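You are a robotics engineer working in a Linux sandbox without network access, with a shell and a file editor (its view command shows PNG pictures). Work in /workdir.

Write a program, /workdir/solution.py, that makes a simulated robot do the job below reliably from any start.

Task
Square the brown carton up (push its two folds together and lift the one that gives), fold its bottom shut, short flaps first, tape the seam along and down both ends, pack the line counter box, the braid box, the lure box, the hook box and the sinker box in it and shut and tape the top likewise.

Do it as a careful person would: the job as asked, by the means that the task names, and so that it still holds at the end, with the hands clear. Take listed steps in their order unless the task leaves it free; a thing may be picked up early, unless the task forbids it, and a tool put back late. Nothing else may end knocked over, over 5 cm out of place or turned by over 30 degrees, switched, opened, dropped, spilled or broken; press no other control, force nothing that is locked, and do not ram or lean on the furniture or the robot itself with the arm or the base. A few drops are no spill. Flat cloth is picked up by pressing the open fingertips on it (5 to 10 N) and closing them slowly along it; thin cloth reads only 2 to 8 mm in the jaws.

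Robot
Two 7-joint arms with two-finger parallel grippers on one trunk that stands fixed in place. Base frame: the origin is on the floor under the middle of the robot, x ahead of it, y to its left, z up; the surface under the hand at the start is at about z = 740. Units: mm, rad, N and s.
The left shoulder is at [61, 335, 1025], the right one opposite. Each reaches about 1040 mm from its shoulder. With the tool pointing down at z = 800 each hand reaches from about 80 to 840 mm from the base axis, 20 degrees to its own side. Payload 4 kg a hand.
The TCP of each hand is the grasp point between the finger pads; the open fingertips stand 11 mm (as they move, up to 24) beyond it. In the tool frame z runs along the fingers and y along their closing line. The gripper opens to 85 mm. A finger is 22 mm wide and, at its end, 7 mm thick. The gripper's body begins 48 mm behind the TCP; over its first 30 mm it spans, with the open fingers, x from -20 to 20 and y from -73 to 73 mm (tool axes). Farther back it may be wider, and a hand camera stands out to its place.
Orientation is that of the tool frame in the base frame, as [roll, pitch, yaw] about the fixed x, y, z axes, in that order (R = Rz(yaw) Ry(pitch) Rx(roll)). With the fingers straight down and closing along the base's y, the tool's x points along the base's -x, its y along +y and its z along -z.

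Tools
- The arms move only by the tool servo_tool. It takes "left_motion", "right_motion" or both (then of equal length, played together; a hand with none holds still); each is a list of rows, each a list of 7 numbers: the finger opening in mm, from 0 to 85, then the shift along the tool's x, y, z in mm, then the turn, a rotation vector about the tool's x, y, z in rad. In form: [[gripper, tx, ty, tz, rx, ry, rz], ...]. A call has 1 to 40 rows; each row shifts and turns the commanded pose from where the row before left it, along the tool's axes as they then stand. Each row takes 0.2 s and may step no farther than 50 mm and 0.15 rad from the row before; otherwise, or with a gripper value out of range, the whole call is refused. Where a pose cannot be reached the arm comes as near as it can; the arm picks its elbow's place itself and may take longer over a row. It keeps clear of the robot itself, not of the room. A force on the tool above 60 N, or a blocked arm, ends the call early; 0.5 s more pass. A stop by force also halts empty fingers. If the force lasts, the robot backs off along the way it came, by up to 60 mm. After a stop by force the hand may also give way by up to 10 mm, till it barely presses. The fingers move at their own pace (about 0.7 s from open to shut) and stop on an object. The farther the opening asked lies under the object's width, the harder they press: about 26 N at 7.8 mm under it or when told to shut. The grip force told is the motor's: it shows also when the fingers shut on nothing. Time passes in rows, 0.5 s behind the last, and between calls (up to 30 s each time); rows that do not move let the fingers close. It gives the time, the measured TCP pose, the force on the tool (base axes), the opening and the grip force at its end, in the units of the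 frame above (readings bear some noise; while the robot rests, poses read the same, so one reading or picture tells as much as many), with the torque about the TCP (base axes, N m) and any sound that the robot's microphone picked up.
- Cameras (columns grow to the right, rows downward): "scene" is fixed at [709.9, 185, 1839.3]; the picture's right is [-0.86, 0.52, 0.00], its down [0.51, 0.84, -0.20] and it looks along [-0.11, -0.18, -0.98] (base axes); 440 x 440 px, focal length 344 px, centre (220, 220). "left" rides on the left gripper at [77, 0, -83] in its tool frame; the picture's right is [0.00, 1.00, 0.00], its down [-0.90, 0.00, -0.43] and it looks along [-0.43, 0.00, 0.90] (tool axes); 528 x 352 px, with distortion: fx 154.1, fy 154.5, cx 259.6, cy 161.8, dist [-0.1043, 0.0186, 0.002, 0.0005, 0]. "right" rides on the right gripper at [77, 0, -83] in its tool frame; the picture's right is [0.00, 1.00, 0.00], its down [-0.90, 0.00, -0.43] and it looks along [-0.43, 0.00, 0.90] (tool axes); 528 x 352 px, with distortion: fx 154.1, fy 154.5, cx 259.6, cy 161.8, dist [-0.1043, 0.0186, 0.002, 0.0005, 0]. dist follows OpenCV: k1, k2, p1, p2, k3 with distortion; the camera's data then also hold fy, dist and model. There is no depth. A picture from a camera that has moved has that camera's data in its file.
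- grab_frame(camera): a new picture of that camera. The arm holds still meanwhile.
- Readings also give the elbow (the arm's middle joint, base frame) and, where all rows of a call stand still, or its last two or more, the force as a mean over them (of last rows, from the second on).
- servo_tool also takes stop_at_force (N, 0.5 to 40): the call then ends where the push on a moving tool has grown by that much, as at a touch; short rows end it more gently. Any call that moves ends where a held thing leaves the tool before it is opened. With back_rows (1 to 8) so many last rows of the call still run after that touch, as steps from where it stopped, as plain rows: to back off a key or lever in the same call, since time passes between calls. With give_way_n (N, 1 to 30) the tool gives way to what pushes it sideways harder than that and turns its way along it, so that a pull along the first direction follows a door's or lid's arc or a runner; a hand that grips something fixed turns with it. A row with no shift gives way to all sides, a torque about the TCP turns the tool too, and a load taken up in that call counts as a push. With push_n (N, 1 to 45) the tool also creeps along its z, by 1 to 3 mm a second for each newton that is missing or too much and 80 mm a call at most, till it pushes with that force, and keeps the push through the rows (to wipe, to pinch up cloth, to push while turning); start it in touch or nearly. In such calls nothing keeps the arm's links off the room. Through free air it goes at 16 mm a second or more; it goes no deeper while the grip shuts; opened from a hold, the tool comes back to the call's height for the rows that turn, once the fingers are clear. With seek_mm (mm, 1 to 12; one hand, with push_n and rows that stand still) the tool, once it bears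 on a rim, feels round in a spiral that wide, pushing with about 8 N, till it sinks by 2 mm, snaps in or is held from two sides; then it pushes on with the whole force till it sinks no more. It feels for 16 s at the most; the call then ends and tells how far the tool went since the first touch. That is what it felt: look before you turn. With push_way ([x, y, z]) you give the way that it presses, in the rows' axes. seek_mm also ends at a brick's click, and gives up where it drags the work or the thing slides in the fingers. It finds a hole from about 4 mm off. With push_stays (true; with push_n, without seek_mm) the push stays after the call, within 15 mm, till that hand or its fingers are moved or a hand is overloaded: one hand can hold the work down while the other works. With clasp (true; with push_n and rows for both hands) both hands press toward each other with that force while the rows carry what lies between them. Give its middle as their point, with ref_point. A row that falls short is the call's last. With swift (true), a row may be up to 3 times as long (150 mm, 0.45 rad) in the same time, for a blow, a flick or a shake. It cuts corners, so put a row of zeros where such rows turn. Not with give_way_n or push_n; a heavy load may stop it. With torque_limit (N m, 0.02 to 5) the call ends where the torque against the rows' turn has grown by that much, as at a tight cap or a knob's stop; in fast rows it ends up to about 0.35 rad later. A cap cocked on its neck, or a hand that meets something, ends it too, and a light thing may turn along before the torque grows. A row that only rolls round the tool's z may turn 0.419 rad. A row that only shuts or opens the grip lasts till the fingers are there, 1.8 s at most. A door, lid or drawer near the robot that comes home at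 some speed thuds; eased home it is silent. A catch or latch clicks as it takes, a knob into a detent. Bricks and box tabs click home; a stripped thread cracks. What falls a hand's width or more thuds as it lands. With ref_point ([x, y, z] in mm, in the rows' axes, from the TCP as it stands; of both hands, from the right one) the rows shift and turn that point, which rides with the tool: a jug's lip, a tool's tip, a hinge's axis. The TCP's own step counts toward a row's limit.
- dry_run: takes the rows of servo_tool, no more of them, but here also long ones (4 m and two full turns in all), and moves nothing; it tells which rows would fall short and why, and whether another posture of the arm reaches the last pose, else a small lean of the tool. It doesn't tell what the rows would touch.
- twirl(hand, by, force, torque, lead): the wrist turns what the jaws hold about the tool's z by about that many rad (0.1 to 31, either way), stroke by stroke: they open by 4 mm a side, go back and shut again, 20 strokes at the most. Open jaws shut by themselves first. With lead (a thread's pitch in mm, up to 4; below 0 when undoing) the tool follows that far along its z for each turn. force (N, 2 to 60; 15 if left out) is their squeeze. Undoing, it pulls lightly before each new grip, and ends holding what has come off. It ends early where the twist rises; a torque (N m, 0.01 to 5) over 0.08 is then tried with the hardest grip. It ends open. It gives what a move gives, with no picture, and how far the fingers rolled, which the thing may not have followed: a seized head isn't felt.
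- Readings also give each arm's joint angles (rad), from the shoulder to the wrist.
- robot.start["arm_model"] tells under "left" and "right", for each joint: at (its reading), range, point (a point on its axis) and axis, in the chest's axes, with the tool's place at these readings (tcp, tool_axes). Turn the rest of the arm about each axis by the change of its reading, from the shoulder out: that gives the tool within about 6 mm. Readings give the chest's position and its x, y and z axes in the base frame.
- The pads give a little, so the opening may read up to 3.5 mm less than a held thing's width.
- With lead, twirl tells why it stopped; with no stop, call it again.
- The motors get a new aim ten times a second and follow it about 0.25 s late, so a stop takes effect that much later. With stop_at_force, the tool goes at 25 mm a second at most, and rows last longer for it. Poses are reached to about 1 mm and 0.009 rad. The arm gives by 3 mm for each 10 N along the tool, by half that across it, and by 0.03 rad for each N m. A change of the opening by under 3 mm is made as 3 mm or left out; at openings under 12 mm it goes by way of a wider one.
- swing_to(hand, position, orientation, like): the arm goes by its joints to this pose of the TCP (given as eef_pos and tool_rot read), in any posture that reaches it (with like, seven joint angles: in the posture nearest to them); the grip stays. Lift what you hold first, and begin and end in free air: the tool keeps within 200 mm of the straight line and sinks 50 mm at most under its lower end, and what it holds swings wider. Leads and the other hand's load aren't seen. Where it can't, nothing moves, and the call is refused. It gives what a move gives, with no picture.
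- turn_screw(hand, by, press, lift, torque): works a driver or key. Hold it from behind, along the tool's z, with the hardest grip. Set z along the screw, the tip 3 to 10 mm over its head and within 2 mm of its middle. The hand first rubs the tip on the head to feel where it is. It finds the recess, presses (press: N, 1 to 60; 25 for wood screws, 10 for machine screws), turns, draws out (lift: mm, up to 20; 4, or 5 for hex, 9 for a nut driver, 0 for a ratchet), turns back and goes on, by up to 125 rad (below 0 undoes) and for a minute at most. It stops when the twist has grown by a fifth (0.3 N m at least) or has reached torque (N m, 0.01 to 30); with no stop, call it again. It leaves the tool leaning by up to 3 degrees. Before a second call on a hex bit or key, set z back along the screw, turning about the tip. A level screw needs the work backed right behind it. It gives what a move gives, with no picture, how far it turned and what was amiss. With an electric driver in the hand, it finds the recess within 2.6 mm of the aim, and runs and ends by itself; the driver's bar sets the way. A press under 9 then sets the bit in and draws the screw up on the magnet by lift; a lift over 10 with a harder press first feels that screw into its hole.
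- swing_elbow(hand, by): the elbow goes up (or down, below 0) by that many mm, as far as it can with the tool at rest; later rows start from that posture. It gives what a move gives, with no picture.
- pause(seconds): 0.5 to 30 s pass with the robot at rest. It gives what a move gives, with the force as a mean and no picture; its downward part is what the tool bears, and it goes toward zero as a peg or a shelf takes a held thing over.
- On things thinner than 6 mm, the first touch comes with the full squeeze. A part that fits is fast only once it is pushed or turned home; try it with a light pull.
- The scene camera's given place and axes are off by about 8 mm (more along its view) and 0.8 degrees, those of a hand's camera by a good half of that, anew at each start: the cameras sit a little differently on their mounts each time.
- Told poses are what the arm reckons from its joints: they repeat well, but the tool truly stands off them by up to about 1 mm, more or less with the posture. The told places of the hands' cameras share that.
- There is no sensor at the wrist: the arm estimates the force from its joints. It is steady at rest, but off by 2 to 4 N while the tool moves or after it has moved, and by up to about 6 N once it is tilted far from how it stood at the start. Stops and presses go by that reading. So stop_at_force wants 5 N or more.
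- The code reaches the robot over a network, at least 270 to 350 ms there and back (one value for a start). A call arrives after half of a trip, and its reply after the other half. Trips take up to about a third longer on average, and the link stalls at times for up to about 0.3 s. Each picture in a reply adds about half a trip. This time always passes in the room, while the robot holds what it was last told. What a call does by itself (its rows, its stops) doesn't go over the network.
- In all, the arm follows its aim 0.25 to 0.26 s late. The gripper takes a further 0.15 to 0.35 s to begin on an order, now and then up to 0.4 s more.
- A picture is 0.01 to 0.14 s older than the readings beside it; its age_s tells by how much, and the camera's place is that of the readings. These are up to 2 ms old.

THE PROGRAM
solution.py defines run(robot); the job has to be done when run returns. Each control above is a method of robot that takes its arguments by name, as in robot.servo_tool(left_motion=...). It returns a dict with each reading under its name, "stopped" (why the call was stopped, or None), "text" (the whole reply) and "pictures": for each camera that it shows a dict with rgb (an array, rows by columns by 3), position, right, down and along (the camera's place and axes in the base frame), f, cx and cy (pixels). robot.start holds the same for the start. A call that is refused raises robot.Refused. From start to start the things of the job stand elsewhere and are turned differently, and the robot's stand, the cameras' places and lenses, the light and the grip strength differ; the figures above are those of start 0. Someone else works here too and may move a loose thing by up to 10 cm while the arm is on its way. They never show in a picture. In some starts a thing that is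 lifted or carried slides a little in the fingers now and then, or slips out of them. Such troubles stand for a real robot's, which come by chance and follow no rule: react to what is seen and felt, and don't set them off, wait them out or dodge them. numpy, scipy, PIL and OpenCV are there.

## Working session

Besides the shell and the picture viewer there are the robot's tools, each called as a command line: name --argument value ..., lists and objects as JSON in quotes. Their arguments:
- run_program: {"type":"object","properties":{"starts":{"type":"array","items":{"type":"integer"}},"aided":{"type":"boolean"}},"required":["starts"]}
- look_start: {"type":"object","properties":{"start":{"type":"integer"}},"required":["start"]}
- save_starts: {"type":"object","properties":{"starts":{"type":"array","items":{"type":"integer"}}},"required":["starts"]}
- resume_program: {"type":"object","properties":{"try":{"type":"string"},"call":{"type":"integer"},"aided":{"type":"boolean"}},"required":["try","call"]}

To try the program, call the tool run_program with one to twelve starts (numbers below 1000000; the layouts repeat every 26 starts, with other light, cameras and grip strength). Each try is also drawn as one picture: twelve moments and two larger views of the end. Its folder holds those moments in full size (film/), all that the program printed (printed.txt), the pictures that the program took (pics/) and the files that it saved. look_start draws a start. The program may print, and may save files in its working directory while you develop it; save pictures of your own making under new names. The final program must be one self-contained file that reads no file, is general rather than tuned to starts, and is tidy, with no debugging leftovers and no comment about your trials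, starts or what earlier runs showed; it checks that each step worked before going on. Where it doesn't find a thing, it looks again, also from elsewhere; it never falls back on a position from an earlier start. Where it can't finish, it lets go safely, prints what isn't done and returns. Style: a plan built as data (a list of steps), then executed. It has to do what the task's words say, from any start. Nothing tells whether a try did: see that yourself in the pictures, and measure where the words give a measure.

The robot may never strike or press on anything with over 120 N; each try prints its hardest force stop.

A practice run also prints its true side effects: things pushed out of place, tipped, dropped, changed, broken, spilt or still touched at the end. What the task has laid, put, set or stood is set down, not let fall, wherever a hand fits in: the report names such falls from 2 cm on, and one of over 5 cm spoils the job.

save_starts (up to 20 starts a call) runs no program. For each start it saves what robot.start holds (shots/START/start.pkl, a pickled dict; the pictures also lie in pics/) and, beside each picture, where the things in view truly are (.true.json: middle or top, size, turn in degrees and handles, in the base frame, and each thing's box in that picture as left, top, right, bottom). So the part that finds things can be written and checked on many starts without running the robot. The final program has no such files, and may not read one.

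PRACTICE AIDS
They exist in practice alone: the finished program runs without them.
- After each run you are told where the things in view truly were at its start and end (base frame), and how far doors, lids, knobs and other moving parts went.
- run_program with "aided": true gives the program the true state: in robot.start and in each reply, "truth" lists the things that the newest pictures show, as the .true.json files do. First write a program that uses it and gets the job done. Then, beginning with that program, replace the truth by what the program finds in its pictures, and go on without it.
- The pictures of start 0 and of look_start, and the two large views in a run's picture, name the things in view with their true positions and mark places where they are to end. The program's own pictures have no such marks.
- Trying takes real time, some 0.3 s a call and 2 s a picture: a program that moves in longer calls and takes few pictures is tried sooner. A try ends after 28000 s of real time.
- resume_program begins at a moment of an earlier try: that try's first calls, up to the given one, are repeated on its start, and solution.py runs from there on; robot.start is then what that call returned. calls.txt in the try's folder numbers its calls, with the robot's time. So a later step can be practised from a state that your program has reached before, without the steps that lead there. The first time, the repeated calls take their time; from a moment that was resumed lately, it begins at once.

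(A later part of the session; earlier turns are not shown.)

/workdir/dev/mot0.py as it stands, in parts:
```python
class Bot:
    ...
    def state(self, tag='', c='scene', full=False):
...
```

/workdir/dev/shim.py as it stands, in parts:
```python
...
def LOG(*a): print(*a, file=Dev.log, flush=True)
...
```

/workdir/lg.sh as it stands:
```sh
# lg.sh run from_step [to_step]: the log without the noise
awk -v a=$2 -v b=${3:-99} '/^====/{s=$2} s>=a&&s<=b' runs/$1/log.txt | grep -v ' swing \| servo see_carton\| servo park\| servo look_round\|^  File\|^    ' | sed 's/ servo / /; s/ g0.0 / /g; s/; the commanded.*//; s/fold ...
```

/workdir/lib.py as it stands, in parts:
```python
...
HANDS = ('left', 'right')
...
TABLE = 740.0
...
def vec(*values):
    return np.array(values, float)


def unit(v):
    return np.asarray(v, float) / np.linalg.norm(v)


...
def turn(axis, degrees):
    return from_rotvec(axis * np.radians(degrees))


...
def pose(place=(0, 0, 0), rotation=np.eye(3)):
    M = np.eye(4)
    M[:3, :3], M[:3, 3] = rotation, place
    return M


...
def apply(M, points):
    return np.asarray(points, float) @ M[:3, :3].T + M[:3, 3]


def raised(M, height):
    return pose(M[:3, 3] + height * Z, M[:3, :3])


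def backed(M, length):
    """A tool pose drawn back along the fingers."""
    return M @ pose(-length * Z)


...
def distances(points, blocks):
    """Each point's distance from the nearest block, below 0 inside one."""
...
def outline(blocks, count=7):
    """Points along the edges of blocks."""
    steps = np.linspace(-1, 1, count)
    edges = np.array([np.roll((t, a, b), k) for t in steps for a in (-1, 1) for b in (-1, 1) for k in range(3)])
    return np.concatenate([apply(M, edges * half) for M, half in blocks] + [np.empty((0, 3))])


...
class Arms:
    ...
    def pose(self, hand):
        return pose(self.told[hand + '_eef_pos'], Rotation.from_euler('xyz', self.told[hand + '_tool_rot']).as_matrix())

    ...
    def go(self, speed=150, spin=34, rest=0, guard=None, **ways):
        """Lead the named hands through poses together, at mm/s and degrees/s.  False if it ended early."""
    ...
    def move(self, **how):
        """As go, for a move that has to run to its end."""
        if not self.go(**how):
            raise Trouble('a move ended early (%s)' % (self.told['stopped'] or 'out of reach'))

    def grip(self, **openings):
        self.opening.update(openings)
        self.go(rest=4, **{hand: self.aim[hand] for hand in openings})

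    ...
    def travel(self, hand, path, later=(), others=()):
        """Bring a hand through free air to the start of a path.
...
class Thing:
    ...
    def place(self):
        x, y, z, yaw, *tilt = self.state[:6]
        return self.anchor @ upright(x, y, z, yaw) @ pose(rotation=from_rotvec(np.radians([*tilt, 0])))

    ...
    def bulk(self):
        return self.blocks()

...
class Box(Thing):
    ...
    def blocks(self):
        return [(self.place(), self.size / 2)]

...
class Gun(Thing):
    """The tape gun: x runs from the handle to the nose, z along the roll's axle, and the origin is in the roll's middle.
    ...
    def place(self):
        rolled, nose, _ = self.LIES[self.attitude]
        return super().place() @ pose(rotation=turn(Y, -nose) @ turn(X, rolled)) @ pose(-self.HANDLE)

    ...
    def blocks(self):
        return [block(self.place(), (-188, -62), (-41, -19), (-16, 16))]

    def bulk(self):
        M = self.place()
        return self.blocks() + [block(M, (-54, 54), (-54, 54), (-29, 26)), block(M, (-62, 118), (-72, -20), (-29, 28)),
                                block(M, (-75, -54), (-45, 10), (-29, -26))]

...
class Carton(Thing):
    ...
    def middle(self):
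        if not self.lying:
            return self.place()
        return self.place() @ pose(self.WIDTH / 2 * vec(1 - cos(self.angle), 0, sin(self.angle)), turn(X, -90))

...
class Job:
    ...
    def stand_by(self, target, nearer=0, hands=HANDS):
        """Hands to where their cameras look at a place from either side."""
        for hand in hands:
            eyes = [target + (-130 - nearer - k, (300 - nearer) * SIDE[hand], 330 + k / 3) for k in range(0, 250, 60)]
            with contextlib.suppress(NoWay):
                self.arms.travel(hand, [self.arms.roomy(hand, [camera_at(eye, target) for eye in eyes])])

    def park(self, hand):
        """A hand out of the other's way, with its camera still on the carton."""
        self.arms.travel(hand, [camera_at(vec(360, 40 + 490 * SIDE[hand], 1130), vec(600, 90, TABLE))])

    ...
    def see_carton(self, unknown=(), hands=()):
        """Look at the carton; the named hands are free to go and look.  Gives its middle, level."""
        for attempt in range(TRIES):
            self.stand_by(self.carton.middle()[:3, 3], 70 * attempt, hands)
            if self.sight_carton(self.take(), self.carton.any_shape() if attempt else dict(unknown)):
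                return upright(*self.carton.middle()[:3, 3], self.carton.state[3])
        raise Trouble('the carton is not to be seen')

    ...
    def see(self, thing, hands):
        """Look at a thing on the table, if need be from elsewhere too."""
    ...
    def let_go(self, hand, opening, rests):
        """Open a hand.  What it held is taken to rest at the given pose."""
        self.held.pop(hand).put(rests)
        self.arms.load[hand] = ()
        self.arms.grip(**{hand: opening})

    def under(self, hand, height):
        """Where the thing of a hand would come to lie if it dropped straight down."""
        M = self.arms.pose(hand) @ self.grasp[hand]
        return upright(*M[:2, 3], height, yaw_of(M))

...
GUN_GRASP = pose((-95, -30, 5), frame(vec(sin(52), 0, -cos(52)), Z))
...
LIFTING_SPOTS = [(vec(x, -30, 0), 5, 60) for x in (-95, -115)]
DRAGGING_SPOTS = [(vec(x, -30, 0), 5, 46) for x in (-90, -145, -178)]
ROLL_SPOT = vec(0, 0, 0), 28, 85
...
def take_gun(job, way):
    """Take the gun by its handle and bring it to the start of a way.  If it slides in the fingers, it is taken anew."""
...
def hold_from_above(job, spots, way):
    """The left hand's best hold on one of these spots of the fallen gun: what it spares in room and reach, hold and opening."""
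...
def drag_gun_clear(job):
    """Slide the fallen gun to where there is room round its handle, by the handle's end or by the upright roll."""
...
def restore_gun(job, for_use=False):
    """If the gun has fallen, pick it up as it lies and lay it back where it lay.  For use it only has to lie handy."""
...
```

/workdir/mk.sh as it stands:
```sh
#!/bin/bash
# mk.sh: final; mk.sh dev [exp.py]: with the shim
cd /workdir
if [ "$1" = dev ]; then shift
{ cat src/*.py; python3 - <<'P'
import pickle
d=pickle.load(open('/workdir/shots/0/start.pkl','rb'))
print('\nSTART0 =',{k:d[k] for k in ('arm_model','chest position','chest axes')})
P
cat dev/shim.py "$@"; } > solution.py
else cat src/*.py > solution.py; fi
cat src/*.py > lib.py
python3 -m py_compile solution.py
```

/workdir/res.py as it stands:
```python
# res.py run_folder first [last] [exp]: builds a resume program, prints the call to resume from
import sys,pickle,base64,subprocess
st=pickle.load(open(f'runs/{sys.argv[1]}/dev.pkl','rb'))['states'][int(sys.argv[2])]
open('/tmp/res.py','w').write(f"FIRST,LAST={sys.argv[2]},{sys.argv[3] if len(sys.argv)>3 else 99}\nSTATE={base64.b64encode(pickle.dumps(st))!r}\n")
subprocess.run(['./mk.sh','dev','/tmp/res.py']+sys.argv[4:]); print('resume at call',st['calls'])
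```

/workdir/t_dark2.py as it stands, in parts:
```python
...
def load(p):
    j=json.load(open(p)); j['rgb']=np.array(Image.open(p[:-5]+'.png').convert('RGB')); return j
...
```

View /workdir/runs/094_start1055/film.png

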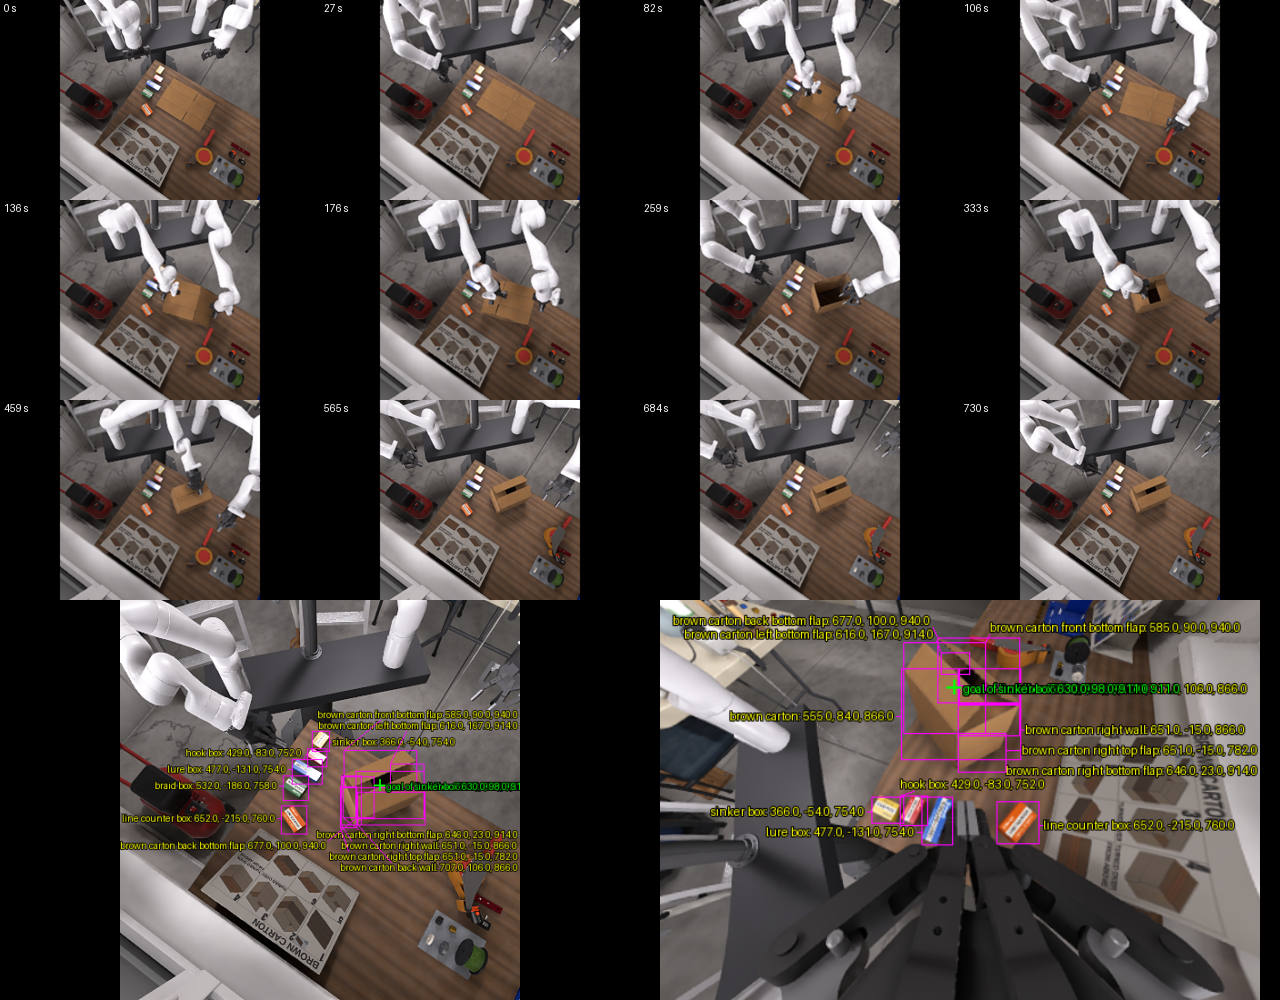

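```bash
cd /workdir && sed -n '/^class Gun/,/^class /p' src/30_things.py; cat t_drop.py; grep -l DROPS dev/* /tmp/*.py 2>/dev/null | xargs grep -h "^DROPS"
```

```text
class Gun(Thing):
    """The tape gun: x runs from the handle to the nose, z along the roll's axle, and the origin is in the roll's middle.

    It belongs on its side, with z up.  Its state gives the place of the handle's middle.
    """
    paint, breadth, turns, attitudes = (4, 10, 0.6, 165), 24, range(0, 360, 6), 5
    ROLLER, HANDLE, HEIGHT = vec(105, -59.5, 0), vec(-125, -30, 0), TABLE + 29
    PLATE = np.array([(x, y, -29) for x, y in ((-75, -45), (-75, 10), (35, 10), (117, -60), (107, -70), (50, -57), (-75, -45))])
    TAPE = np.array([(41, 35, 24), (114, -52, 24), (114, -67, 24), (114, -67, -24)])
    LIES = [(0, 0, 29), (90, 6, 18), (180, 4, 21), (270, 22, 35), (270, -48.5, 168)]      # rolled by, nose raised by, height

    def __init__(self):
        super().__init__('tape gun', (0, 0, self.HEIGHT, 0, 0, 0), (20, 20, 0, 20, 0, 0))

    def lie(self, attitude, base):
        self.attitude, self.state[2] = attitude, base + self.LIES[attitude][2]

    def place(self):
        rolled, nose, _ = self.LIES[self.attitude]
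        return super().place() @ pose(rotation=turn(Y, -nose) @ turn(X, rolled)) @ pose(-self.HANDLE)

    def put(self, M):
        self.attitude = 0
        super().put(M @ pose(self.HANDLE))

    def hold(self, M):
        self.attitude = 0
        super().hold(M @ pose(self.HANDLE))

    def blocks(self):
        return [block(self.place(), (-188, -62), (-41, -19), (-16, 16))]

    def bulk(self):
        M = self.place()
        return self.blocks() + [block(M, (-54, 54), (-54, 54), (-29, 26)), block(M, (-62, 118), (-72, -20), (-29, 28)),
                                block(M, (-75, -54), (-45, 10), (-29, -26))]

    def screens(self):
        M = self.place()
        roll = [block(M @ upright(0, 0, 0, angle), (-52, 52), (-14, 14), (-24, 24)) for angle in range(0, 180, 30)]
        plate = [block(M, (-73, 35), (-45, 8), (-29, -26)), block(M, (35, 75), (-54, -25), (-29, -26))]
        return self.blocks() + (roll + plate) * (self.attitude not in (0, 2))

    def lines(self):
        def circle(radius, z, first=0, last=360):
            return np.array([(radius * cos(a), radius * sin(a), z) for a in range(first, last + 1, 15)])

        if self.attitude == 0:
            curves = [circle(37, 24), circle(54, 24)]
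        elif self.attitude == 2:
            curves = [circle(37, -24, 15, 165), circle(54, -24, 15, 165), self.PLATE]
        else:
            curves = [circle(37, 24), circle(54, 24), circle(54, -24, 15, 165), self.PLATE, self.TAPE]
        return apply(self.place(), np.concatenate([np.stack([points[:-1], points[1:]], axis=1) for points in curves]))


class Carton(Thing):
import sys
args=sys.argv[1:]; sys.argv=['x']; 
src=open('fake.py').read().split('for n in map(int,sys.argv[1:])')[0]; exec(src); sys.argv=['x']*int(args[2])
import os; TIGHT=float(os.environ.get('TIGHT',999))
rng=np.random.default_rng(int(args[0]))
def reply(s,text=''):
    r=_rep(s,text)
    for h in HANDS:
        if s.g[h]==0:
            o=OTHER[h]; M=inverse(s.M[o]@s.job.grasp[o] if o in s.job.held else s.job.gun.place())@s.M[h]
            r[h+'_grip_width']=W.setdefault(h,50 if h=='right' else np.abs(M[:3,1])@(0,22,32))
        else: W.pop(h,None)
    return r
W={}; _rep=Fake.reply; Fake.reply=reply
for k in range(int(args[1])):
    n=int(rng.integers(26)); t0=time.time(); f=Fake(n); job=f.job=Job(f); l=L[n]; f.step=5
    job.stand_by(vec(600,60,780))
    job.gun.put(upright(*l['hub'][:2],769,l['hub'][2])); job.gun_home=job.gun.place()
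    for kk,b in job.boxes.items():
        c,y,_=l['boxes'].get(kk,((300,0),0,0)); b.put(upright(*c,b.state[2],y))
    job.box_places=[b.place()[:2,3] for b in job.boxes.values()]
    job.edge=upright(*l['edge'][0],740,l['edge'][1]); job.leaflet=upright(*l['leaf'][0],740,l['leaf'][1]+180)
    job.leaflet=job.leaflet@pose((apply(inverse(job.leaflet),job.gun.place()[:3,3])[0]+130,0,0))
    job.carton.put(upright(300,-700,744,0))
    draw_gun_near(job); job.gun_rest=job.gun.place()
    job.carton.lying=False; job.carton.state[6:]=[90]+[55]*4+[0]*4
    job.carton.put(job.best_spot(ON_LEGS,closing_works()+clasping_works(0),20))
    att=int(rng.choice(eval(args[3]))) if len(args)>3 else int(rng.integers(4)); g=job.gun; home=apply(g.place(),Gun.HANDLE); yaw=g.state[3]
    for _ in range(999):
        g.lie(att,TABLE); u=rng.uniform(); g.state[:2]=home[:2]*u+(1-u)*vec(650,330)+rng.normal(0,40,2); g.state[3]=-90*(1-u)+u*((yaw+180)%360-180)+rng.normal(0,25)
        P=outline(g.bulk(),9)
        if distances(outline(g.blocks(),9),job.carton.bulk()).min()<TIGHT and distances(P,job.things(g)+job.room()[2:]).min()>3 and apply(inverse(job.edge),P)[:,1].max()<40: break
    job.park('right'); g.fallen=True; info='%d att %d %s car %s'%(n,att,np.r_[apply(g.place(),Gun.HANDLE)[:2],g.state[3]],job.carton.state[[0,1,3]])
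    try: restore_gun(job)
    except Trouble as e:
        tb=e.__traceback__
        while tb.tb_next: tb=tb.tb_next
        v=tb.tb_frame.f_locals
        if 'leads' in v:
            A=job.arms; h=v['hand']; o=OTHER[h]; p=v['path']; hp=apply(p[0],hand_points(A.opening[h]))
            info+=' [obst %.0f other %.0f load %.0f marks %s]'%(distances(hp,A.obstacles()).min(),distances(hp,A.body(o)).min(),distances(hp,[(A.pose(o)@M,x) for M,x in A.load[o]]).min() if A.load[o] else 99,[(round(m,2),(100*q).round()) for m,q in A.postures(h,p,taken=A.body(o))[:2]])
        info+=' TROUBLE %s in %s'%(e,[x.name+':%d'%x.lineno for x in traceback.extract_tb(e.__traceback__)][1:-1])
    print(info,'sw',f.sw,'%.0fs'%(time.time()-t0),*['%s %s %.0f;'%(*k[1:],v) for k,v in f.notes.items()],flush=True)
```

```bash
cd /workdir && cat src/20_arms.py
```

```text
# ---------------------------------------------------------------- the arms

WRIST = 309.5                 # from the wrist's centre to the TCP
LENS = vec(77, 0, -83)        # the hand camera in the tool frame
DOWN = frame(-Z, X)


def tip(opening):
    """How far the fingertips stand beyond the TCP."""
    return 24 - 57 * (1 - np.sqrt(1 - (opening / 114 - 0.11) ** 2))


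def wrist(M):
    return M[:3, 3] - WRIST * M[:3, 2]


def hand_at(place, rotation, point):
    """The tool pose that brings this point of the hand to a place."""
    return pose(place - rotation @ np.asarray(point, float), rotation)


def hand_on(place, normal, rotation, opening=0):
    """The tool pose in which the fingertips' nearest edge touches a surface."""
    stand_off = 11 * abs(normal @ rotation[:, 0]) + (opening / 2 + 7) * abs(normal @ rotation[:, 1])
    return hand_at(place + stand_off * normal, rotation, (0, 0, tip(opening)))


def camera_at(place, target, up=Z):
    return hand_at(place, frame(target - place, up), LENS)


def hand_points(opening):
    """Points on the hand's outline in the tool frame."""
    half, end = opening / 2, tip(opening)
    lower, upper = min(half + 33, 73), 63 + opening / 9
    profile = np.array([(11, half, end), (11, half + 7, end), (11, half + 9, -12), (18, half + 12, -18),
                        (18, lower, -21), (18, upper, -78)])
    finger = [*np.linspace(profile[:-1], profile[1:], 4).reshape(-1, 3), (20, 15, -48)]
    fittings = [(64, 13, -95), (88, 13, -82), (99, 13, -100), (-56, 22, -80), (-56, 22, -116),
                (50, 47, -140), (84, 16, -140), (84, 47, -140), (84, 47, -162)]
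    return np.array([(sx * x, sy * y, z) for x, y, z in finger for sx in (1, -1) for sy in (1, -1)]
                    + [(x, sy * y, z) for x, y, z in fittings for sy in (1, -1)]
                    + [(39 * cos(a), 39 * sin(a), -s) for s in range(100, 290, 20) for a in range(0, 360, 45)], float)


class Chain:
    """Kinematics of one arm."""

    def __init__(self, start, hand):
        model = start['arm_model'][hand]
        chest = pose(start['chest position'], np.array(start['chest axes']).T)
        self.zero = np.array(model['at'])
        self.low, self.high = np.array(model['range']).T
        self.points = apply(chest, model['point'])
        self.axes = np.array([chest[:3, :3] @ unit(axis) for axis in model['axis']])
        x, _, z = np.array(model['tool_axes'])
        self.tool = chest @ pose(model['tcp'], frame(z, x))
        self.shoulder = self.points[1]

    def forward(self, q):
        """The tool's pose, and each joint's place and axis."""
        R, shift = np.eye(3), np.zeros(3)
        points, axes = np.empty((7, 3)), np.empty((7, 3))
        for i in range(7):
            points[i], axes[i] = R @ self.points[i] + shift, R @ self.axes[i]
            R = R @ from_rotvec(self.axes[i] * (q[i] - self.zero[i]))
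            shift = points[i] - R @ self.points[i]
        return pose(shift, R) @ self.tool, points, axes

    def solve(self, goal, q, rounds, centring=0.0):
        """Joint angles near q that reach the goal, or None."""
        low, high = self.low + 0.03, self.high - 0.03
        for k in range(rounds):
            M, points, axes = self.forward(q)
            error = np.r_[(goal[:3, 3] - M[:3, 3]) / 300, to_rotvec(goal[:3, :3] @ M[:3, :3].T)]
            if np.linalg.norm(error) < 1e-3 and (k > 8 or not centring):
                break
            J = np.vstack([np.cross(axes, M[:3, 3] - points).T / 300, axes.T])
            pull = -centring * ((2 * q - low - high) / (high - low)) ** 5 * (np.arange(7) != 3)
            for _ in range(2):
                step = pull + J.T @ np.linalg.solve(J @ J.T + 1e-3 * np.eye(6), error - J @ pull)
                stuck = ((q >= high) & (step > 0)) | ((q <= low) & (step < 0))
                if not stuck.any():
                    break
                J = J * ~stuck
            q = np.clip(q + step * min(1, 0.4 / (np.abs(step).max() + 1e-9)), low, high)
        return q if np.linalg.norm(error) < 7e-3 else None

    def follow(self, path, q):
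        """The postures along a path, or None where it leaves the arm's reach."""
        track = [q]
        for A, B in zip(path, path[1:]):
            count = in_steps(A, B, 60, 18)
            for i in range(count):
                q = self.solve(between(A, B, (i + 1) / count), q, 16)
                if q is None:
                    return None
                track.append(q)
        return np.array(track)

    def joint_room(self, track):
        """How near a joint comes to its end."""
        return np.minimum(track - self.low, self.high - track).min()

    def ease(self, track, taken):
        """A mark for postures: high for joints far from their ends, a bent wrist, an elbow up and out, and a free arm."""
        room = min(self.joint_room(track), 0.15 + np.abs(track[:, 5]).min() / 2)
        links = np.array([self.links(q) for q in track[::-2]])
        free = distances(links.reshape(-1, 3), taken).min() - 48
        outwards = np.cross(Z, links[:, -1] - self.shoulder) * np.sign(self.shoulder[1])
        elbow_out = ((links[:, 3] - self.shoulder) * outwards).sum(axis=1) / np.linalg.norm(outwards, axis=1)
        return (min(room, 0.35) + min(links[:, 3, 2].min() - 1250, 0) / 1000 + min(elbow_out.min() + 60, 0) / 800
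                + min(free - 30, 0) / 150)

    def links(self, q):
        """Points along the arm from the middle of the upper arm to the wrist."""
        joints = self.forward(q)[1]
        return np.vstack([np.linspace(joints[2], joints[3], 4), np.linspace(joints[3], joints[5], 7)])

    def postures(self, path, now, taken=()):
        """Marks and postures at the start of a path from which it can be followed, the best first."""
        seeds = [vec(a, 0.8, -a, 1.2, b, c, d) for a in (-0.5, 0.5) for b, c in ((0, 1), (0, -1), (1.8, 1), (-1.8, 1))
                 for d in (-1.8, 1.8)]
        found = []
        for seed in [now] + seeds:
            q = self.solve(path[0], seed, 60, centring=0.1)
            if q is not None and q[1] > -0.3 and all(np.abs(q - other).max() > 0.3 for _, other in found):
                track = self.follow(path, q)
                if track is not None:
                    change = 0.07 * np.abs(q - now)[:6].max() + 0.01 * abs(q - now)[6]
                    found.append((self.ease(track, taken) - change, q))
        return sorted(found, key=lambda item: -item[0])

    def legs(self, a, b):
        """The straight way between two postures, in pieces over which the tool keeps near a straight line."""
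        if np.abs(b - a).max() < 1e-6:
            return []
        track = np.linspace(a, b, 3 + int(np.abs(b - a).max() / 0.1))
        places = np.array([self.forward(q)[0][:3, 3] for q in track])
        strays = np.linalg.norm(places - np.linspace(places[0], places[-1], len(track)), axis=1).max()
        if strays < 160 and places[:, 2].min() > places[[0, -1], 2].min() - 35:
            return [track]
        return self.legs(a, (a + b) / 2) + self.legs((a + b) / 2, b)

    def spare_reach(self, *poses):
        """How much farther the arm could stretch at the worst of these tool poses."""
        return min(728 - np.linalg.norm(wrist(M) - self.shoulder) for M in poses)


class Arms:
    """Moves the two arms and keeps what they last told."""

    def __init__(self, robot, obstacles):
        self.robot, self.obstacles = robot, obstacles
        self.chain = {hand: Chain(robot.start, hand) for hand in HANDS}
        self.told = robot.start
        self.aim = {hand: self.pose(hand) for hand in HANDS}
        self.opening = dict.fromkeys(HANDS, 85)
        self.load = dict.fromkeys(HANDS, ())      # blocks in the tool frame of what each hand carries
        self.least_width = dict.fromkeys(HANDS, 0)
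        self.margin = 25                          # how far a way through free air keeps off things

    def pose(self, hand):
        return pose(self.told[hand + '_eef_pos'], Rotation.from_euler('xyz', self.told[hand + '_tool_rot']).as_matrix())

    def joints(self, hand):
        return np.array(self.told[hand + '_joint angles'])

    def force(self, hand):
        return np.array(self.told[hand + '_force'])

    def width(self, hand):
        return self.told[hand + '_grip_width']

    def heard(self, sound):
        """Whether this was the last sound of the last call."""
        return bool(re.search(r'heard:.*%s\W*$' % sound, self.told['text'], re.MULTILINE))

    def body(self, hand, posture=None):
        """Blocks that hold the arm and its hand, as they stand or in another posture."""
        M, joints, _ = self.chain[hand].forward(self.joints(hand) if posture is None else posture)
        M = self.pose(hand) if posture is None else M
        half = self.width(hand) / 2
        return [rod(joints[1], joints[3], 55), rod(joints[3], joints[5], 50),
                block(M, (-45, 45), (-45, 45), (-WRIST - 45, -80)), block(M, (-56, 99), (-30, 30), (-162, -85)),
                block(M, (-20, 20), (-72, 72), (-85, -46))] + [
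                part for side in (1, -1) for part in (block(M, (-20, 20), (side * (half - 12), side * 72), (-46, -15)),
                                                      block(M, (-11, 11), (side * half, side * (half + 9)), (-15, 22)))]

    def note(self, reply, **aims):
        """Take in the reply to a call that was to bring hands to these poses.  False if it did not.

        A stop makes the robot hold each hand where it then stands, an idle one too.
        """
        if reply['stopped']:
            self.aim.update({hand: self.pose(hand) for hand in HANDS if hand not in aims})
        self.told = reply
        arrived = not reply['stopped'] and 'out of reach' not in reply['text']
        self.aim.update(aims if arrived else {hand: self.pose(hand) for hand in aims})
        for hand in HANDS:
            if self.load[hand] and self.width(hand) < self.least_width[hand]:
                self.load[hand] = ()
                print('At %.0f s a thing has slipped out of the %s hand.' % (reply['time_s'], hand))
                raise Lost('the %s hand has lost what it held' % hand)
        return arrived

    def wait(self, seconds):
        for left in np.arange(seconds, 0, -30):
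            self.note(self.robot.pause(seconds=float(min(left, 30))))

    def stopped_idly(self, hands):
        """Whether the last call ended only because a pushing finger lost touch or a joint fell behind."""
        why = self.told['stopped'] or ''
        unloaded = all(np.linalg.norm(self.force(hand)) < 12 for hand in hands)
        return 'left the tool' in why or ('blocked' in why and unloaded)

    def rows(self, hand, poses):
        steps = [inverse(A) @ B for A, B in zip([self.aim[hand]] + poses, poses)]
        return [[float(v) for v in (self.opening[hand], *S[:3, 3], *to_rotvec(S[:3, :3]))] for S in steps]

    def go(self, speed=150, spin=34, rest=0, guard=None, **ways):
        """Lead the named hands through poses together, at mm/s and degrees/s.  False if it ended early."""
        ways = {hand: way if isinstance(way, list) else [way] for hand, way in ways.items()}
        plan = {hand: [self.aim[hand]] for hand in ways}
        for k in range(max(map(len, ways.values()))):
            legs = {hand: (plan[hand][-1], way[min(k, len(way) - 1)]) for hand, way in ways.items()}
            count = max(in_steps(*leg, speed / 5, spin / 5) for leg in legs.values())
            for hand, leg in legs.items():
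                plan[hand] += [between(*leg, (i + 1) / count) for i in range(count)]
        plan = {hand: poses[1:] + poses[-1:] * rest for hand, poses in plan.items()}
        options = {'stop_at_force': guard} if guard else {}
        stops = 0
        while all(plan.values()):
            reply = self.robot.servo_tool(**{hand + '_motion': self.rows(hand, poses[:40]) for hand, poses in plan.items()},
                                          **options)
            if self.note(reply, **{hand: poses[:40][-1] for hand, poses in plan.items()}):
                plan = {hand: poses[40:] for hand, poses in plan.items()}
            elif stops < 4 and self.stopped_idly(plan):
                stops, row = stops + 1, max(0, int(re.search(r'row (\d+)', reply['stopped']).group(1)) - 1)
                plan = {hand: [between(self.aim[hand], poses[row], s) for s in (0.2, 0.4, 0.6, 0.8)] + poses[row:]
                        for hand, poses in plan.items()}
            else:
                return False
        return True

    def move(self, **how):
        """As go, for a move that has to run to its end."""
        if not self.go(**how):
            raise Trouble('a move ended early (%s)' % (self.told['stopped'] or 'out of reach'))

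    def grip(self, **openings):
        self.opening.update(openings)
        self.go(rest=4, **{hand: self.aim[hand] for hand in openings})

    def reaches(self, hand, path):
        """Whether the robot itself can follow a path from its present posture."""
        poses = [self.aim[hand]] + path
        legs = [i + 1 for i in range(len(path))]
        length = np.cumsum([apart(poses[i - 1], poses[i]) for i in legs], axis=0)
        count = min(40, int(((length[:, 0] < 3900) & (length[:, 1] < 700)).sum()))
        reply = self.robot.dry_run(**{hand + '_motion': self.rows(hand, path[:count])})
        return 'would fall short: row' not in reply['text']

    def clear(self, hand, track):
        """Whether arm, hand and load keep off everything in these postures; near the ends less room will do."""
        other, chain = OTHER[hand], self.chain[hand]
        blocks = self.obstacles() + self.body(other) + [(self.pose(other) @ M, half) for M, half in self.load[other]]
        shape = np.vstack([hand_points(self.opening[hand]), outline(self.load[hand], 4)])
        points = np.array([np.vstack([chain.links(q), apply(chain.forward(q)[0], shape)]) for q in track])
        room = distances(points.reshape(-1, 3), blocks).reshape(len(track), -1)
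        room = np.minimum(room[:, :11].min(axis=1) - 48, room[:, 11:].min(axis=1))
        needs = [min(room[end] - 3, room[end] / 2) + np.linalg.norm(points[:, 11] - points[end, 11], axis=1) / 5
                 for end in (0, -1)]
        return room[-1] > -5 and (room >= np.minimum(np.minimum(*needs), self.margin)).all()

    def roomy(self, hand, poses):
        """The first of these poses that is within reach and well off everything, or the nearest to that."""
        blocks, shape = self.obstacles() + self.body(OTHER[hand]), hand_points(self.opening[hand])
        return max(poses, key=lambda M: min(self.chain[hand].spare_reach(M), 5,
                                            distances(apply(M, shape), blocks).min() - 25))

    def aloft(self, hand, M, height):
        """A pose raised, and drawn towards the shoulder as far as it takes to stay within reach."""
        chain = self.chain[hand]
        toward = unit((chain.shoulder - M[:3, 3]) * (1, 1, 0))
        poses = [pose(height * Z + back * toward) @ M for back in range(0, 200, 10)]
        return next((M for M in poses if chain.spare_reach(M) > 10), poses[-1])

    def travel(self, hand, path, later=(), others=()):
        """Bring a hand through free air to the start of a path.

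        The posture has to suit all of the path.  As far as can be, it also suits the later poses
        and leaves the other arm room for the poses named as others.
        """
        other = OTHER[hand]
        taken = self.body(other)
        for _, q in self.postures(other, others)[:1] if others else ():
            taken += self.body(other, q) + self.body(other, self.chain[other].follow(others, q)[-1])
        near = distances(apply(path[0], hand_points(self.opening[hand])), self.obstacles()).min() < 70
        leads = [[self.aloft(hand, path[0], height)] for height in (90, 180)]
        for lift, margin in ((0, 25), (130, 25), (0, 10), (130, 10), (0, 2)):
            self.margin = margin
            if lift:
                self.glide(hand, [self.aloft(hand, self.aim[hand], lift)], -1)
            if self.glide(hand, path, -1 if self.load[hand] else 0.15, later, taken):
                return
            best = self.postures(hand, path, later, taken)
            if best and best[0][0] < 0.25 and self.glide(hand, path, best[0][0] - 0.05, later, taken):
                return
            for lead in (*leads, []) if near else ([], *leads):
                goals = self.postures(hand, lead + path, later, taken) if lead else best
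                if self.swing(hand, lead + path, goals) and (not lead or self.glide(hand, path, -1)):
                    return
            if self.glide(hand, path, -1):
                return
        raise NoWay('the %s arm finds no way to %s' % (hand, path[0][:3, 3].round()))

    def postures(self, hand, path, later=(), taken=()):
        """Marks and postures for a path and the later poses, or failing that for the path alone."""
        chain, now = self.chain[hand], self.joints(hand)
        return later and chain.postures([*path, *later], now, taken) or chain.postures(path, now, taken)

    def glide(self, hand, path, ease, later=(), taken=()):
        """Go to the start of a path in the present posture, if that is good for it."""
        chain, start, goal = self.chain[hand], self.aim[hand], path[0]
        top = max(start[2, 3], goal[2, 3])
        for extra in (None, 0, 50, 100, 170):
            via = [] if extra is None else [self.aloft(hand, M, top + extra - M[2, 3]) for M in (start, goal)]
            lead = chain.follow([start] + via + [goal], self.joints(hand))
            if lead is None or not self.clear(hand, lead):
                continue
            rest = chain.follow([*path, *later], lead[-1])
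            if rest is not None and chain.ease(rest, taken) > ease and self.reaches(hand, via + path):
                return self.go(**{hand: via + [goal]}, speed=220, spin=40)
        return False

    def swing(self, hand, path, goals):
        """Go to the start of a path by the joints, into one of these marked postures.

        On the way the arm may be raised by some share towards a pose in which the hand is high above everything.
        Postures with a joint near its end are left out, for the robot may take another one in their stead.
        """
        chain, now = self.chain[hand], self.joints(hand)
        room = max(self.margin, 12) / 100
        goals = [q for _, q in goals if np.delete(np.minimum(q - chain.low, chain.high - q), 3).min() > room]
        for goal, lift in itertools.product(goals[:3], (0, 0.5, 1)):
            high = [q + lift * (vec(0, 0.3, 0, 1.3, 0, 0, 0) - q) * (0, 1, 0, 1, 0, 0, 0) for q in (now, goal)]
            legs = [leg for a, b in zip([now] + high, high + [goal]) for leg in chain.legs(a, b)]
            if not self.clear(hand, np.concatenate(legs)):
                continue
            for leg in legs:
                M = path[0] if leg is legs[-1] else chain.forward(leg[-1])[0]
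                try:
                    reply = self.robot.swing_to(hand=hand, position=M[:3, 3].tolist(), like=leg[-1].tolist(),
                                                orientation=Rotation.from_matrix(M[:3, :3]).as_euler('xyz').tolist())
                except self.robot.Refused:
                    break
                if not self.note(reply, **{hand: M}) or np.abs(self.joints(hand) - leg[-1]).max() > 0.6:
                    return False
            else:
                return self.reaches(hand, path)
            if leg is not legs[0]:
                return False
        return False
```

```bash
cd /workdir && cat > dev/drag.py <<'E'

def drag_to_carton(job, gap):
    arms,gun=job.arms,job.gun
    G=gun.place(); handle=outline(gun.blocks(),6); whole=outline(gun.bulk(),6); cb=job.carton.bulk()
    d=unit((job.carton.middle()[:3,3]-apply(G,Gun.HANDLE))*(1,1,0))
    s=max(s for s in range(0,300,2) if all(distances(whole+k*d,cb).min()>8 and distances(handle+k*d,cb).min()>gap for k in range(0,s+1,2)))
    keep=gun.state.copy(); gun.state[:2]+=(s*d)[:2]
    spots = LIFTING_SPOTS + DRAGGING_SPOTS + [ROLL_SPOT] * (gun.attitude not in (0, 2))
    spare,hold,opening=hold_from_above(job,spots,lambda g:[]); LOG('  setup drag',s,spare,opening,hold[:3,3], 'lift spare',hold_from_above(job,LIFTING_SPOTS,way_up)[0])
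    gun.state=keep; shift=pose(s*d); arms.opening['left']=opening; grasp=G@hold
    arms.travel('left',[backed(grasp,110),grasp,shift@grasp,backed(shift@grasp,110)])
    arms.go(left=grasp,speed=60,guard=15); arms.grip(left=0); arms.go(left=shift@grasp,speed=25,guard=20); arms.grip(left=opening)
    arms.move(left=backed(arms.aim['left'],110)); gun.state[:2]+=(s*d)[:2]; gun.fallen=True
    job.park('left')
def drop(job,x,y,z,yaw,pitch,roll,gap):
    M=pose((x,y,z),turn(Z,yaw)@turn(Y,pitch)@turn(X,roll))@GUN_GRASP
    take_gun(job,[raised(M,120),M])
    job.arms.travel('left',[raised(M,120),M]); job.arms.go(left=M,speed=40,rest=2,guard=10)
    job.let_go('left',85,job.under('left',Gun.HEIGHT)); job.gun.fallen=True
    job.arms.move(left=[backed(job.arms.aim['left'],60),raised(backed(M,60),150)])
    job.stand_by(vec(x,y,TABLE)); job.see(job.gun,HANDS); job.see_carton(); job.park('right')
    drag_to_carton(job,gap); LOG('  --- restore')
    restore_gun(job)
E
cat > /tmp/d.py <<'E'
DROPS=[(860,230,850,-20,0,90,22),(830,200,840,-70,0,270,15)]
E
bash lg.sh 093_start3137 7 7 | head -8; python res.py 093_start3137 7 6 dev/drop3.py dev/drag.py /tmp/d.py
```

```text
==== 7 tape the bottom
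  SEE carton #23  3s a0.63  653 99 98 | 88 87 53 87 51 err [-0.1  1.2 -0.2] | -0 -2 -0 -2 -2 tilt 0 
181 471s hold_flaps R 652 139 1005 F -3 0 -1  
182 474s hold_flaps R 654 140 935 F -5 -1 10  
  SEE carton #24  2s a0.58  650 98 99 | 88 90 85 83 90 err [-0.5 -0.2  0.9] | -0 -0 0 -7 -0 tilt 0 
187 484s approach L 886 214 844 F 1 -2 -1 g60.4  
  SEE tape gun #25  0s a67 57 [926.7 174.  -44.1] err [ 6.1 -2.4  0.  -1.1  0. ]
190 487s lift_gun L 917 184 807 F -1 2 -1 g60.4  
resume at call 172
```

resume_program --try "093_start3137" --call 172 --aided true

```text
start 3137: the program ran to its end; ended at 516 s after 38 calls; force stops 0; side effects: pc gun is still touched; picture: runs/095_start3137/film.png
truly, at the start (base frame, mm): line counter box middle [660.0, -130.0, 760.0], turned -68.0 degrees; brown carton inside top [626.0, 246.0, 818.0], turned -116.0 degrees; braid box middle [514.0, -137.0, 758.0], turned 130.0 degrees; lure box middle [387.0, -42.0, 754.0], turned 151.0 degrees; hook box middle [493.0, -30.0, 752.0], turned 138.0 degrees; sinker box middle [395.0, 85.0, 754.0], turned 168.0 degrees; brown carton back bottom flap middle [521.0, 131.0, 751.0], turned to 0.0 degrees (shut 90.0, open 0.0); brown carton back wall middle [601.0, 92.0, 751.0], turned to 178.0 degrees (shut 90.0, open 0.0); brown carton front bottom flap middle [586.0, 266.0, 742.0], turned to 0.0 degrees (shut 90.0, open 0.0); brown carton left bottom flap middle [605.0, 295.0, 748.0], turned to 0.0 degrees (shut 90.0, open 0.0); brown carton back top flap middle [681.0, 53.0, 751.0], turned to 0.0 degrees (shut 90.0, open 0.0); brown carton left wall middle [682.0, 258.0, 748.0], turned to 2.0 degrees (shut 90.0, open 0.0); brown carton left top flap middle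 [758.0, 221.0, 748.0], turned to 0.0 degrees (shut 90.0, open 0.0); brown carton front top flap middle [746.0, 188.0, 742.0], turned to 0.0 degrees (shut 90.0, open 0.0)
truly, at the end (base frame, mm): brown carton middle [578.0, 91.0, 866.0], turned -81.0 degrees; line counter box middle [660.0, -130.0, 760.0], turned -68.0 degrees; brown carton inside top [654.0, 102.0, 911.0], turned -81.0 degrees; braid box middle [514.0, -137.0, 758.0], turned 130.0 degrees; lure box middle [387.0, -42.0, 754.0], turned 151.0 degrees; hook box middle [493.0, -30.0, 752.0], turned 138.0 degrees; sinker box middle [395.0, 85.0, 754.0], turned 168.0 degrees; red tape gun middle [826.0, 243.0, 1137.0], turned -21.0 degrees; brown carton back bottom flap middle [700.0, 104.0, 940.0], turned to 52.5 degrees (shut 90.0, open 0.0); brown carton left bottom flap middle [642.0, 172.0, 914.0], turned to 88.7 degrees (shut 90.0, open 0.0); brown carton front bottom flap middle [608.0, 95.0, 940.0], turned to 53.2 degrees (shut 90.0, open 0.0); brown carton back wall middle [730.0, 108.0, 866.0], turned to 92.2 degrees (shut 90.0, open 0.0); brown carton right bottom flap middle [666.0, 27.0, 914.0], turned to 88.7 degrees (shut 90.0, open 0.0); brown carton back top flap middle [729.0, 108.0, 778.0], turned to 2.1 degrees (shut 90.0, open 0.0); brown carton right wall middle [671.0, -11.0, 866.0], turned to 87.8 degrees (shut 90.0, open 0.0); brown carton front top flap middle [578.0, 91.0, 778.0], turned to 0.2 degrees (shut 90.0, open 0.0)
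truly, parts that move: brown carton back bottom flap turns from 90 (shut) to 0 (open) degrees: 0 at the start, -2.7 to 89.3 on the way, 52.5 at the end; brown carton back wall turns from 90 (shut) to 0 (open) degrees: 178 at the start, 45 to 178 on the way, 92.2 at the end; brown carton front bottom flap turns from 90 (shut) to 0 (open) degrees: 0 at the start, 0 to 90.3 on the way, 53.2 at the end; brown carton left bottom flap turns from 90 (shut) to 0 (open) degrees: 0 at the start, 0 to 131.9 on the way, 88.7 at the end; brown carton back top flap turns from 90 (shut) to 0 (open) degrees: 0 at the start, 0 to 4.1 on the way, 2.1 at the end; brown carton left wall turns from 90 (shut) to 0 (open) degrees: 2 at the start, 2 to 135 on the way, 87.8 at the end; brown carton left top flap turns from 90 (shut) to 0 (open) degrees: 0 at the start, 0 to 0 on the way, -0 at the end; brown carton front top flap turns from 90 (shut) to 0 (open) degrees: 0 at the start, -0.5 to 1.1 on the way, 0.2 at the end
FAILED step -1 NoWay('the left arm finds no way to [ 769.  258.  940.]')
```

```bash
cd /workdir && cat > /tmp/d.py <<'E'
DROPS=[(850,200,850,-70,0,90,22),(840,190,840,-40,0,270,15)]
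E
python res.py 093_start3137 7 6 dev/drop3.py dev/drag.py /tmp/d.py
```

```text
resume at call 172
```

resume_program --try "093_start3137" --call 172 --aided true

```text
start 3137: the program ran to its end; ended at 547 s after 39 calls; force stops 0; side effects: none; picture: runs/096_start3137/film.png
truly, at the start (base frame, mm): line counter box middle [660.0, -130.0, 760.0], turned -68.0 degrees; brown carton inside top [626.0, 246.0, 818.0], turned -116.0 degrees; braid box middle [514.0, -137.0, 758.0], turned 130.0 degrees; lure box middle [387.0, -42.0, 754.0], turned 151.0 degrees; hook box middle [493.0, -30.0, 752.0], turned 138.0 degrees; sinker box middle [395.0, 85.0, 754.0], turned 168.0 degrees; brown carton back bottom flap middle [521.0, 131.0, 751.0], turned to 0.0 degrees (shut 90.0, open 0.0); brown carton back wall middle [601.0, 92.0, 751.0], turned to 178.0 degrees (shut 90.0, open 0.0); brown carton front bottom flap middle [586.0, 266.0, 742.0], turned to 0.0 degrees (shut 90.0, open 0.0); brown carton left bottom flap middle [605.0, 295.0, 748.0], turned to 0.0 degrees (shut 90.0, open 0.0); brown carton back top flap middle [681.0, 53.0, 751.0], turned to 0.0 degrees (shut 90.0, open 0.0); brown carton left wall middle [682.0, 258.0, 748.0], turned to 2.0 degrees (shut 90.0, open 0.0); brown carton left top flap middle [758.0, 221.0, 748.0], turned to 0.0 degrees (shut 90.0, open 0.0); brown carton front top flap middle [746.0, 188.0, 742.0], turned to 0.0 degrees (shut 90.0, open 0.0)
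truly, at the end (base frame, mm): brown carton middle [578.0, 91.0, 866.0], turned -81.0 degrees; line counter box middle [660.0, -130.0, 760.0], turned -68.0 degrees; brown carton inside top [654.0, 102.0, 911.0], turned -81.0 degrees; braid box middle [514.0, -137.0, 758.0], turned 130.0 degrees; lure box middle [387.0, -42.0, 754.0], turned 151.0 degrees; hook box middle [493.0, -30.0, 752.0], turned 138.0 degrees; sinker box middle [395.0, 85.0, 754.0], turned 168.0 degrees; brown carton left bottom flap middle [642.0, 172.0, 914.0], turned to 88.7 degrees (shut 90.0, open 0.0); brown carton left wall middle [638.0, 210.0, 866.0], turned to 87.8 degrees (shut 90.0, open 0.0)
truly, parts that move: brown carton back bottom flap turns from 90 (shut) to 0 (open) degrees: 0 at the start, 0 to 52.5 on the way, 52.5 at the end; brown carton back wall turns from 90 (shut) to 0 (open) degrees: 178 at the start, 92.2 to 178 on the way, 92.2 at the end; brown carton front bottom flap turns from 90 (shut) to 0 (open) degrees: 0 at the start, 0 to 53.2 on the way, 53.2 at the end; brown carton left bottom flap turns from 90 (shut) to 0 (open) degrees: 0 at the start, 0 to 88.7 on the way, 88.7 at the end; brown carton back top flap turns from 90 (shut) to 0 (open) degrees: 0 at the start, 0 to 2.1 on the way, 2.1 at the end; brown carton left wall turns from 90 (shut) to 0 (open) degrees: 2 at the start, 2 to 87.8 on the way, 87.8 at the end; brown carton left top flap turns from 90 (shut) to 0 (open) degrees: 0 at the start, 0 to 0 on the way, -0 at the end; brown carton front top flap turns from 90 (shut) to 0 (open) degrees: 0 at the start, 0 to 0.2 on the way, 0.2 at the end
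FAILED step -1 NoWay('the left arm finds no way to [ 806.  446.  858.]')
```

```bash
cd /workdir; W=260 bash lg.sh 096_start3137 0 99 | tail -22; python - <<'E'
import pickle
d=pickle.load(open('/workdir/runs/096_start3137/dev.pkl','rb')) if 0 else None
E
```

```text
183 468s lift_gun L 917 184 808 F 1 0 -1 g60.4  
184 470s lift_gun L 948 154 774 F 1 0 -1 g60.4  
185 473s lift_gun L 948 153 775 F -0 1 -2 g22.1  
  SEE held #1 tape gun [-2.8  0.1  1.2 -1.9 -0.1 -0.5] 75 54 None
187 480s lift_gun L 877 224 926 F -1 1 -6 g22.1  
189 484s take_gun L 813 287 941 F 1 0 -8 g22.1  
  SEE held #2 tape gun [-2.7 -0.4  2.6 -1.6  0.6 -0.3] 57 48 None
192 487s drop L 813 288 941 F 2 1 -8 g22.1  
193 493s drop L 813 288 821 F 1 1 -6 g22.1  
194 495s let_go L 814 287 821 F 1 1 -6 g85.1  
195 499s drop L 762 319 970 F 1 1 -3 g85.1  
197 502s drop L 721 497 958 F 0 -0 -1 g85.1  
199 506s drop R 724 -96 958 F -2 1 2  
  SEE tape gun att0 #3  24s a63 40 [ 810.7  405.6  276. ] err [ 4.4  0.2  0.  -1.   0. ]
  gun truth att 0 fit 1 [810. 410. 769. -83.] {'name': 'red tape gun', 'centre': [839.0, 320.0, 769.0], 'size': [307.0, 125.0, 58.0], 'yaw': -83.0, 'tilt': 0, 'foot_top_z': [740.0, 798.0], 'handles': [[810.0, 410.0, 769.0]]}
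  SEE carton #4  0s a0.64  654 99 98 | 87 88 52 86 51 err [-0.5  0.1 -0.4] | -1 -1 -1 -3 -1 tilt 0 
  setup drag 106 3 60 [-95. -30.   5.] lift spare 3
209 544s drag_to_carton L 693 490 1087 F 0 -1 -1 g60.1  
211 547s drag_to_carton L 615 470 1218 F 0 0 -0 g60.1  
Traceback (most recent call last):
<run_path>.NoWay: the left arm finds no way to [ 806.  446.  858.]
```

View /workdir/runs/096_start3137/film.png

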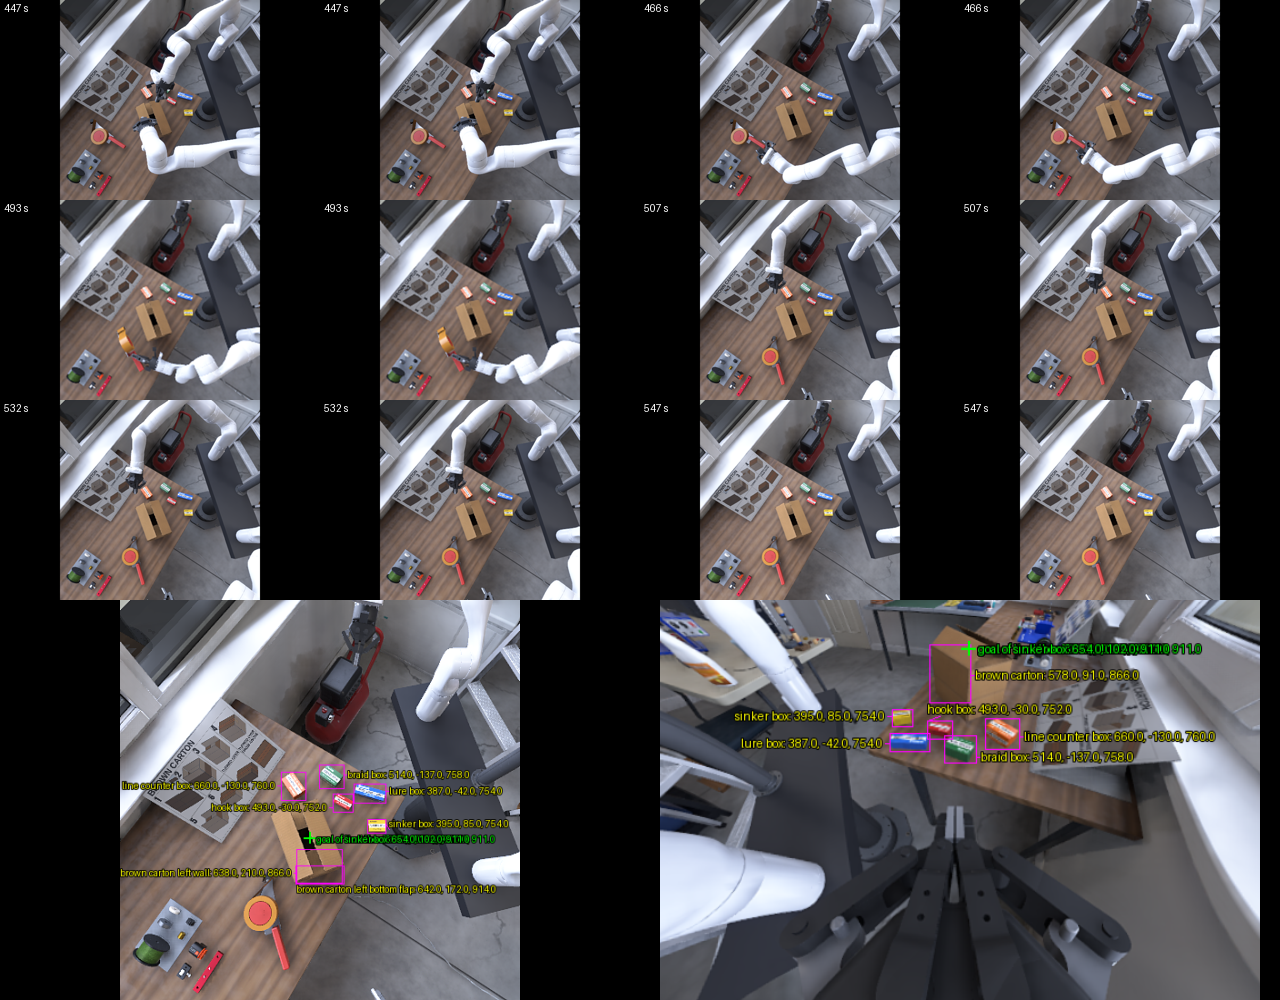

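```bash
cd /workdir && cat > dev/drag.py <<'E'

def forced(job, spots):
    global hold_from_above
    real=hold_from_above
    def fake(job,_,way):
        r=real(job,spots,way); LOG('  forced drag spare %.0f'%r[0],r[1][:3,3],r[2],'from',job.gun.state[:4]); return r
    hold_from_above=fake
    try: drag_gun_clear(job)
    except Trouble as e: LOG('  TROUBLE',e)
    finally: hold_from_above=real
def drop(job,x,y,z,yaw,pitch,roll):
    M=pose((x,y,z),turn(Z,yaw)@turn(Y,pitch)@turn(X,roll))@GUN_GRASP
    take_gun(job,[raised(M,120),M])
    job.arms.travel('left',[raised(M,120),M]); job.arms.go(left=M,speed=40,rest=2,guard=10)
    job.let_go('left',85,job.under('left',Gun.HEIGHT)); job.gun.fallen=True
    job.arms.move(left=[backed(job.arms.aim['left'],60),raised(backed(M,60),150)])
    job.stand_by(vec(x,y,TABLE)); job.see(job.gun,HANDS); job.gun.fallen=False; job.see_carton(); job.park('right')
    forced(job,DRAGGING_SPOTS[2:])
    if job.gun.attitude in (1,3): forced(job,[ROLL_SPOT])
    LOG('  --- restore')
    restore_gun(job)
E
cat > /tmp/d.py <<'E'
DROPS=[(820,190,825,-60,-6,92),(820,190,805,-40,-22,270)]
E
python res.py 093_start3137 7 6 dev/drop3.py dev/drag.py /tmp/d.py
```

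```text
resume at call 172
```

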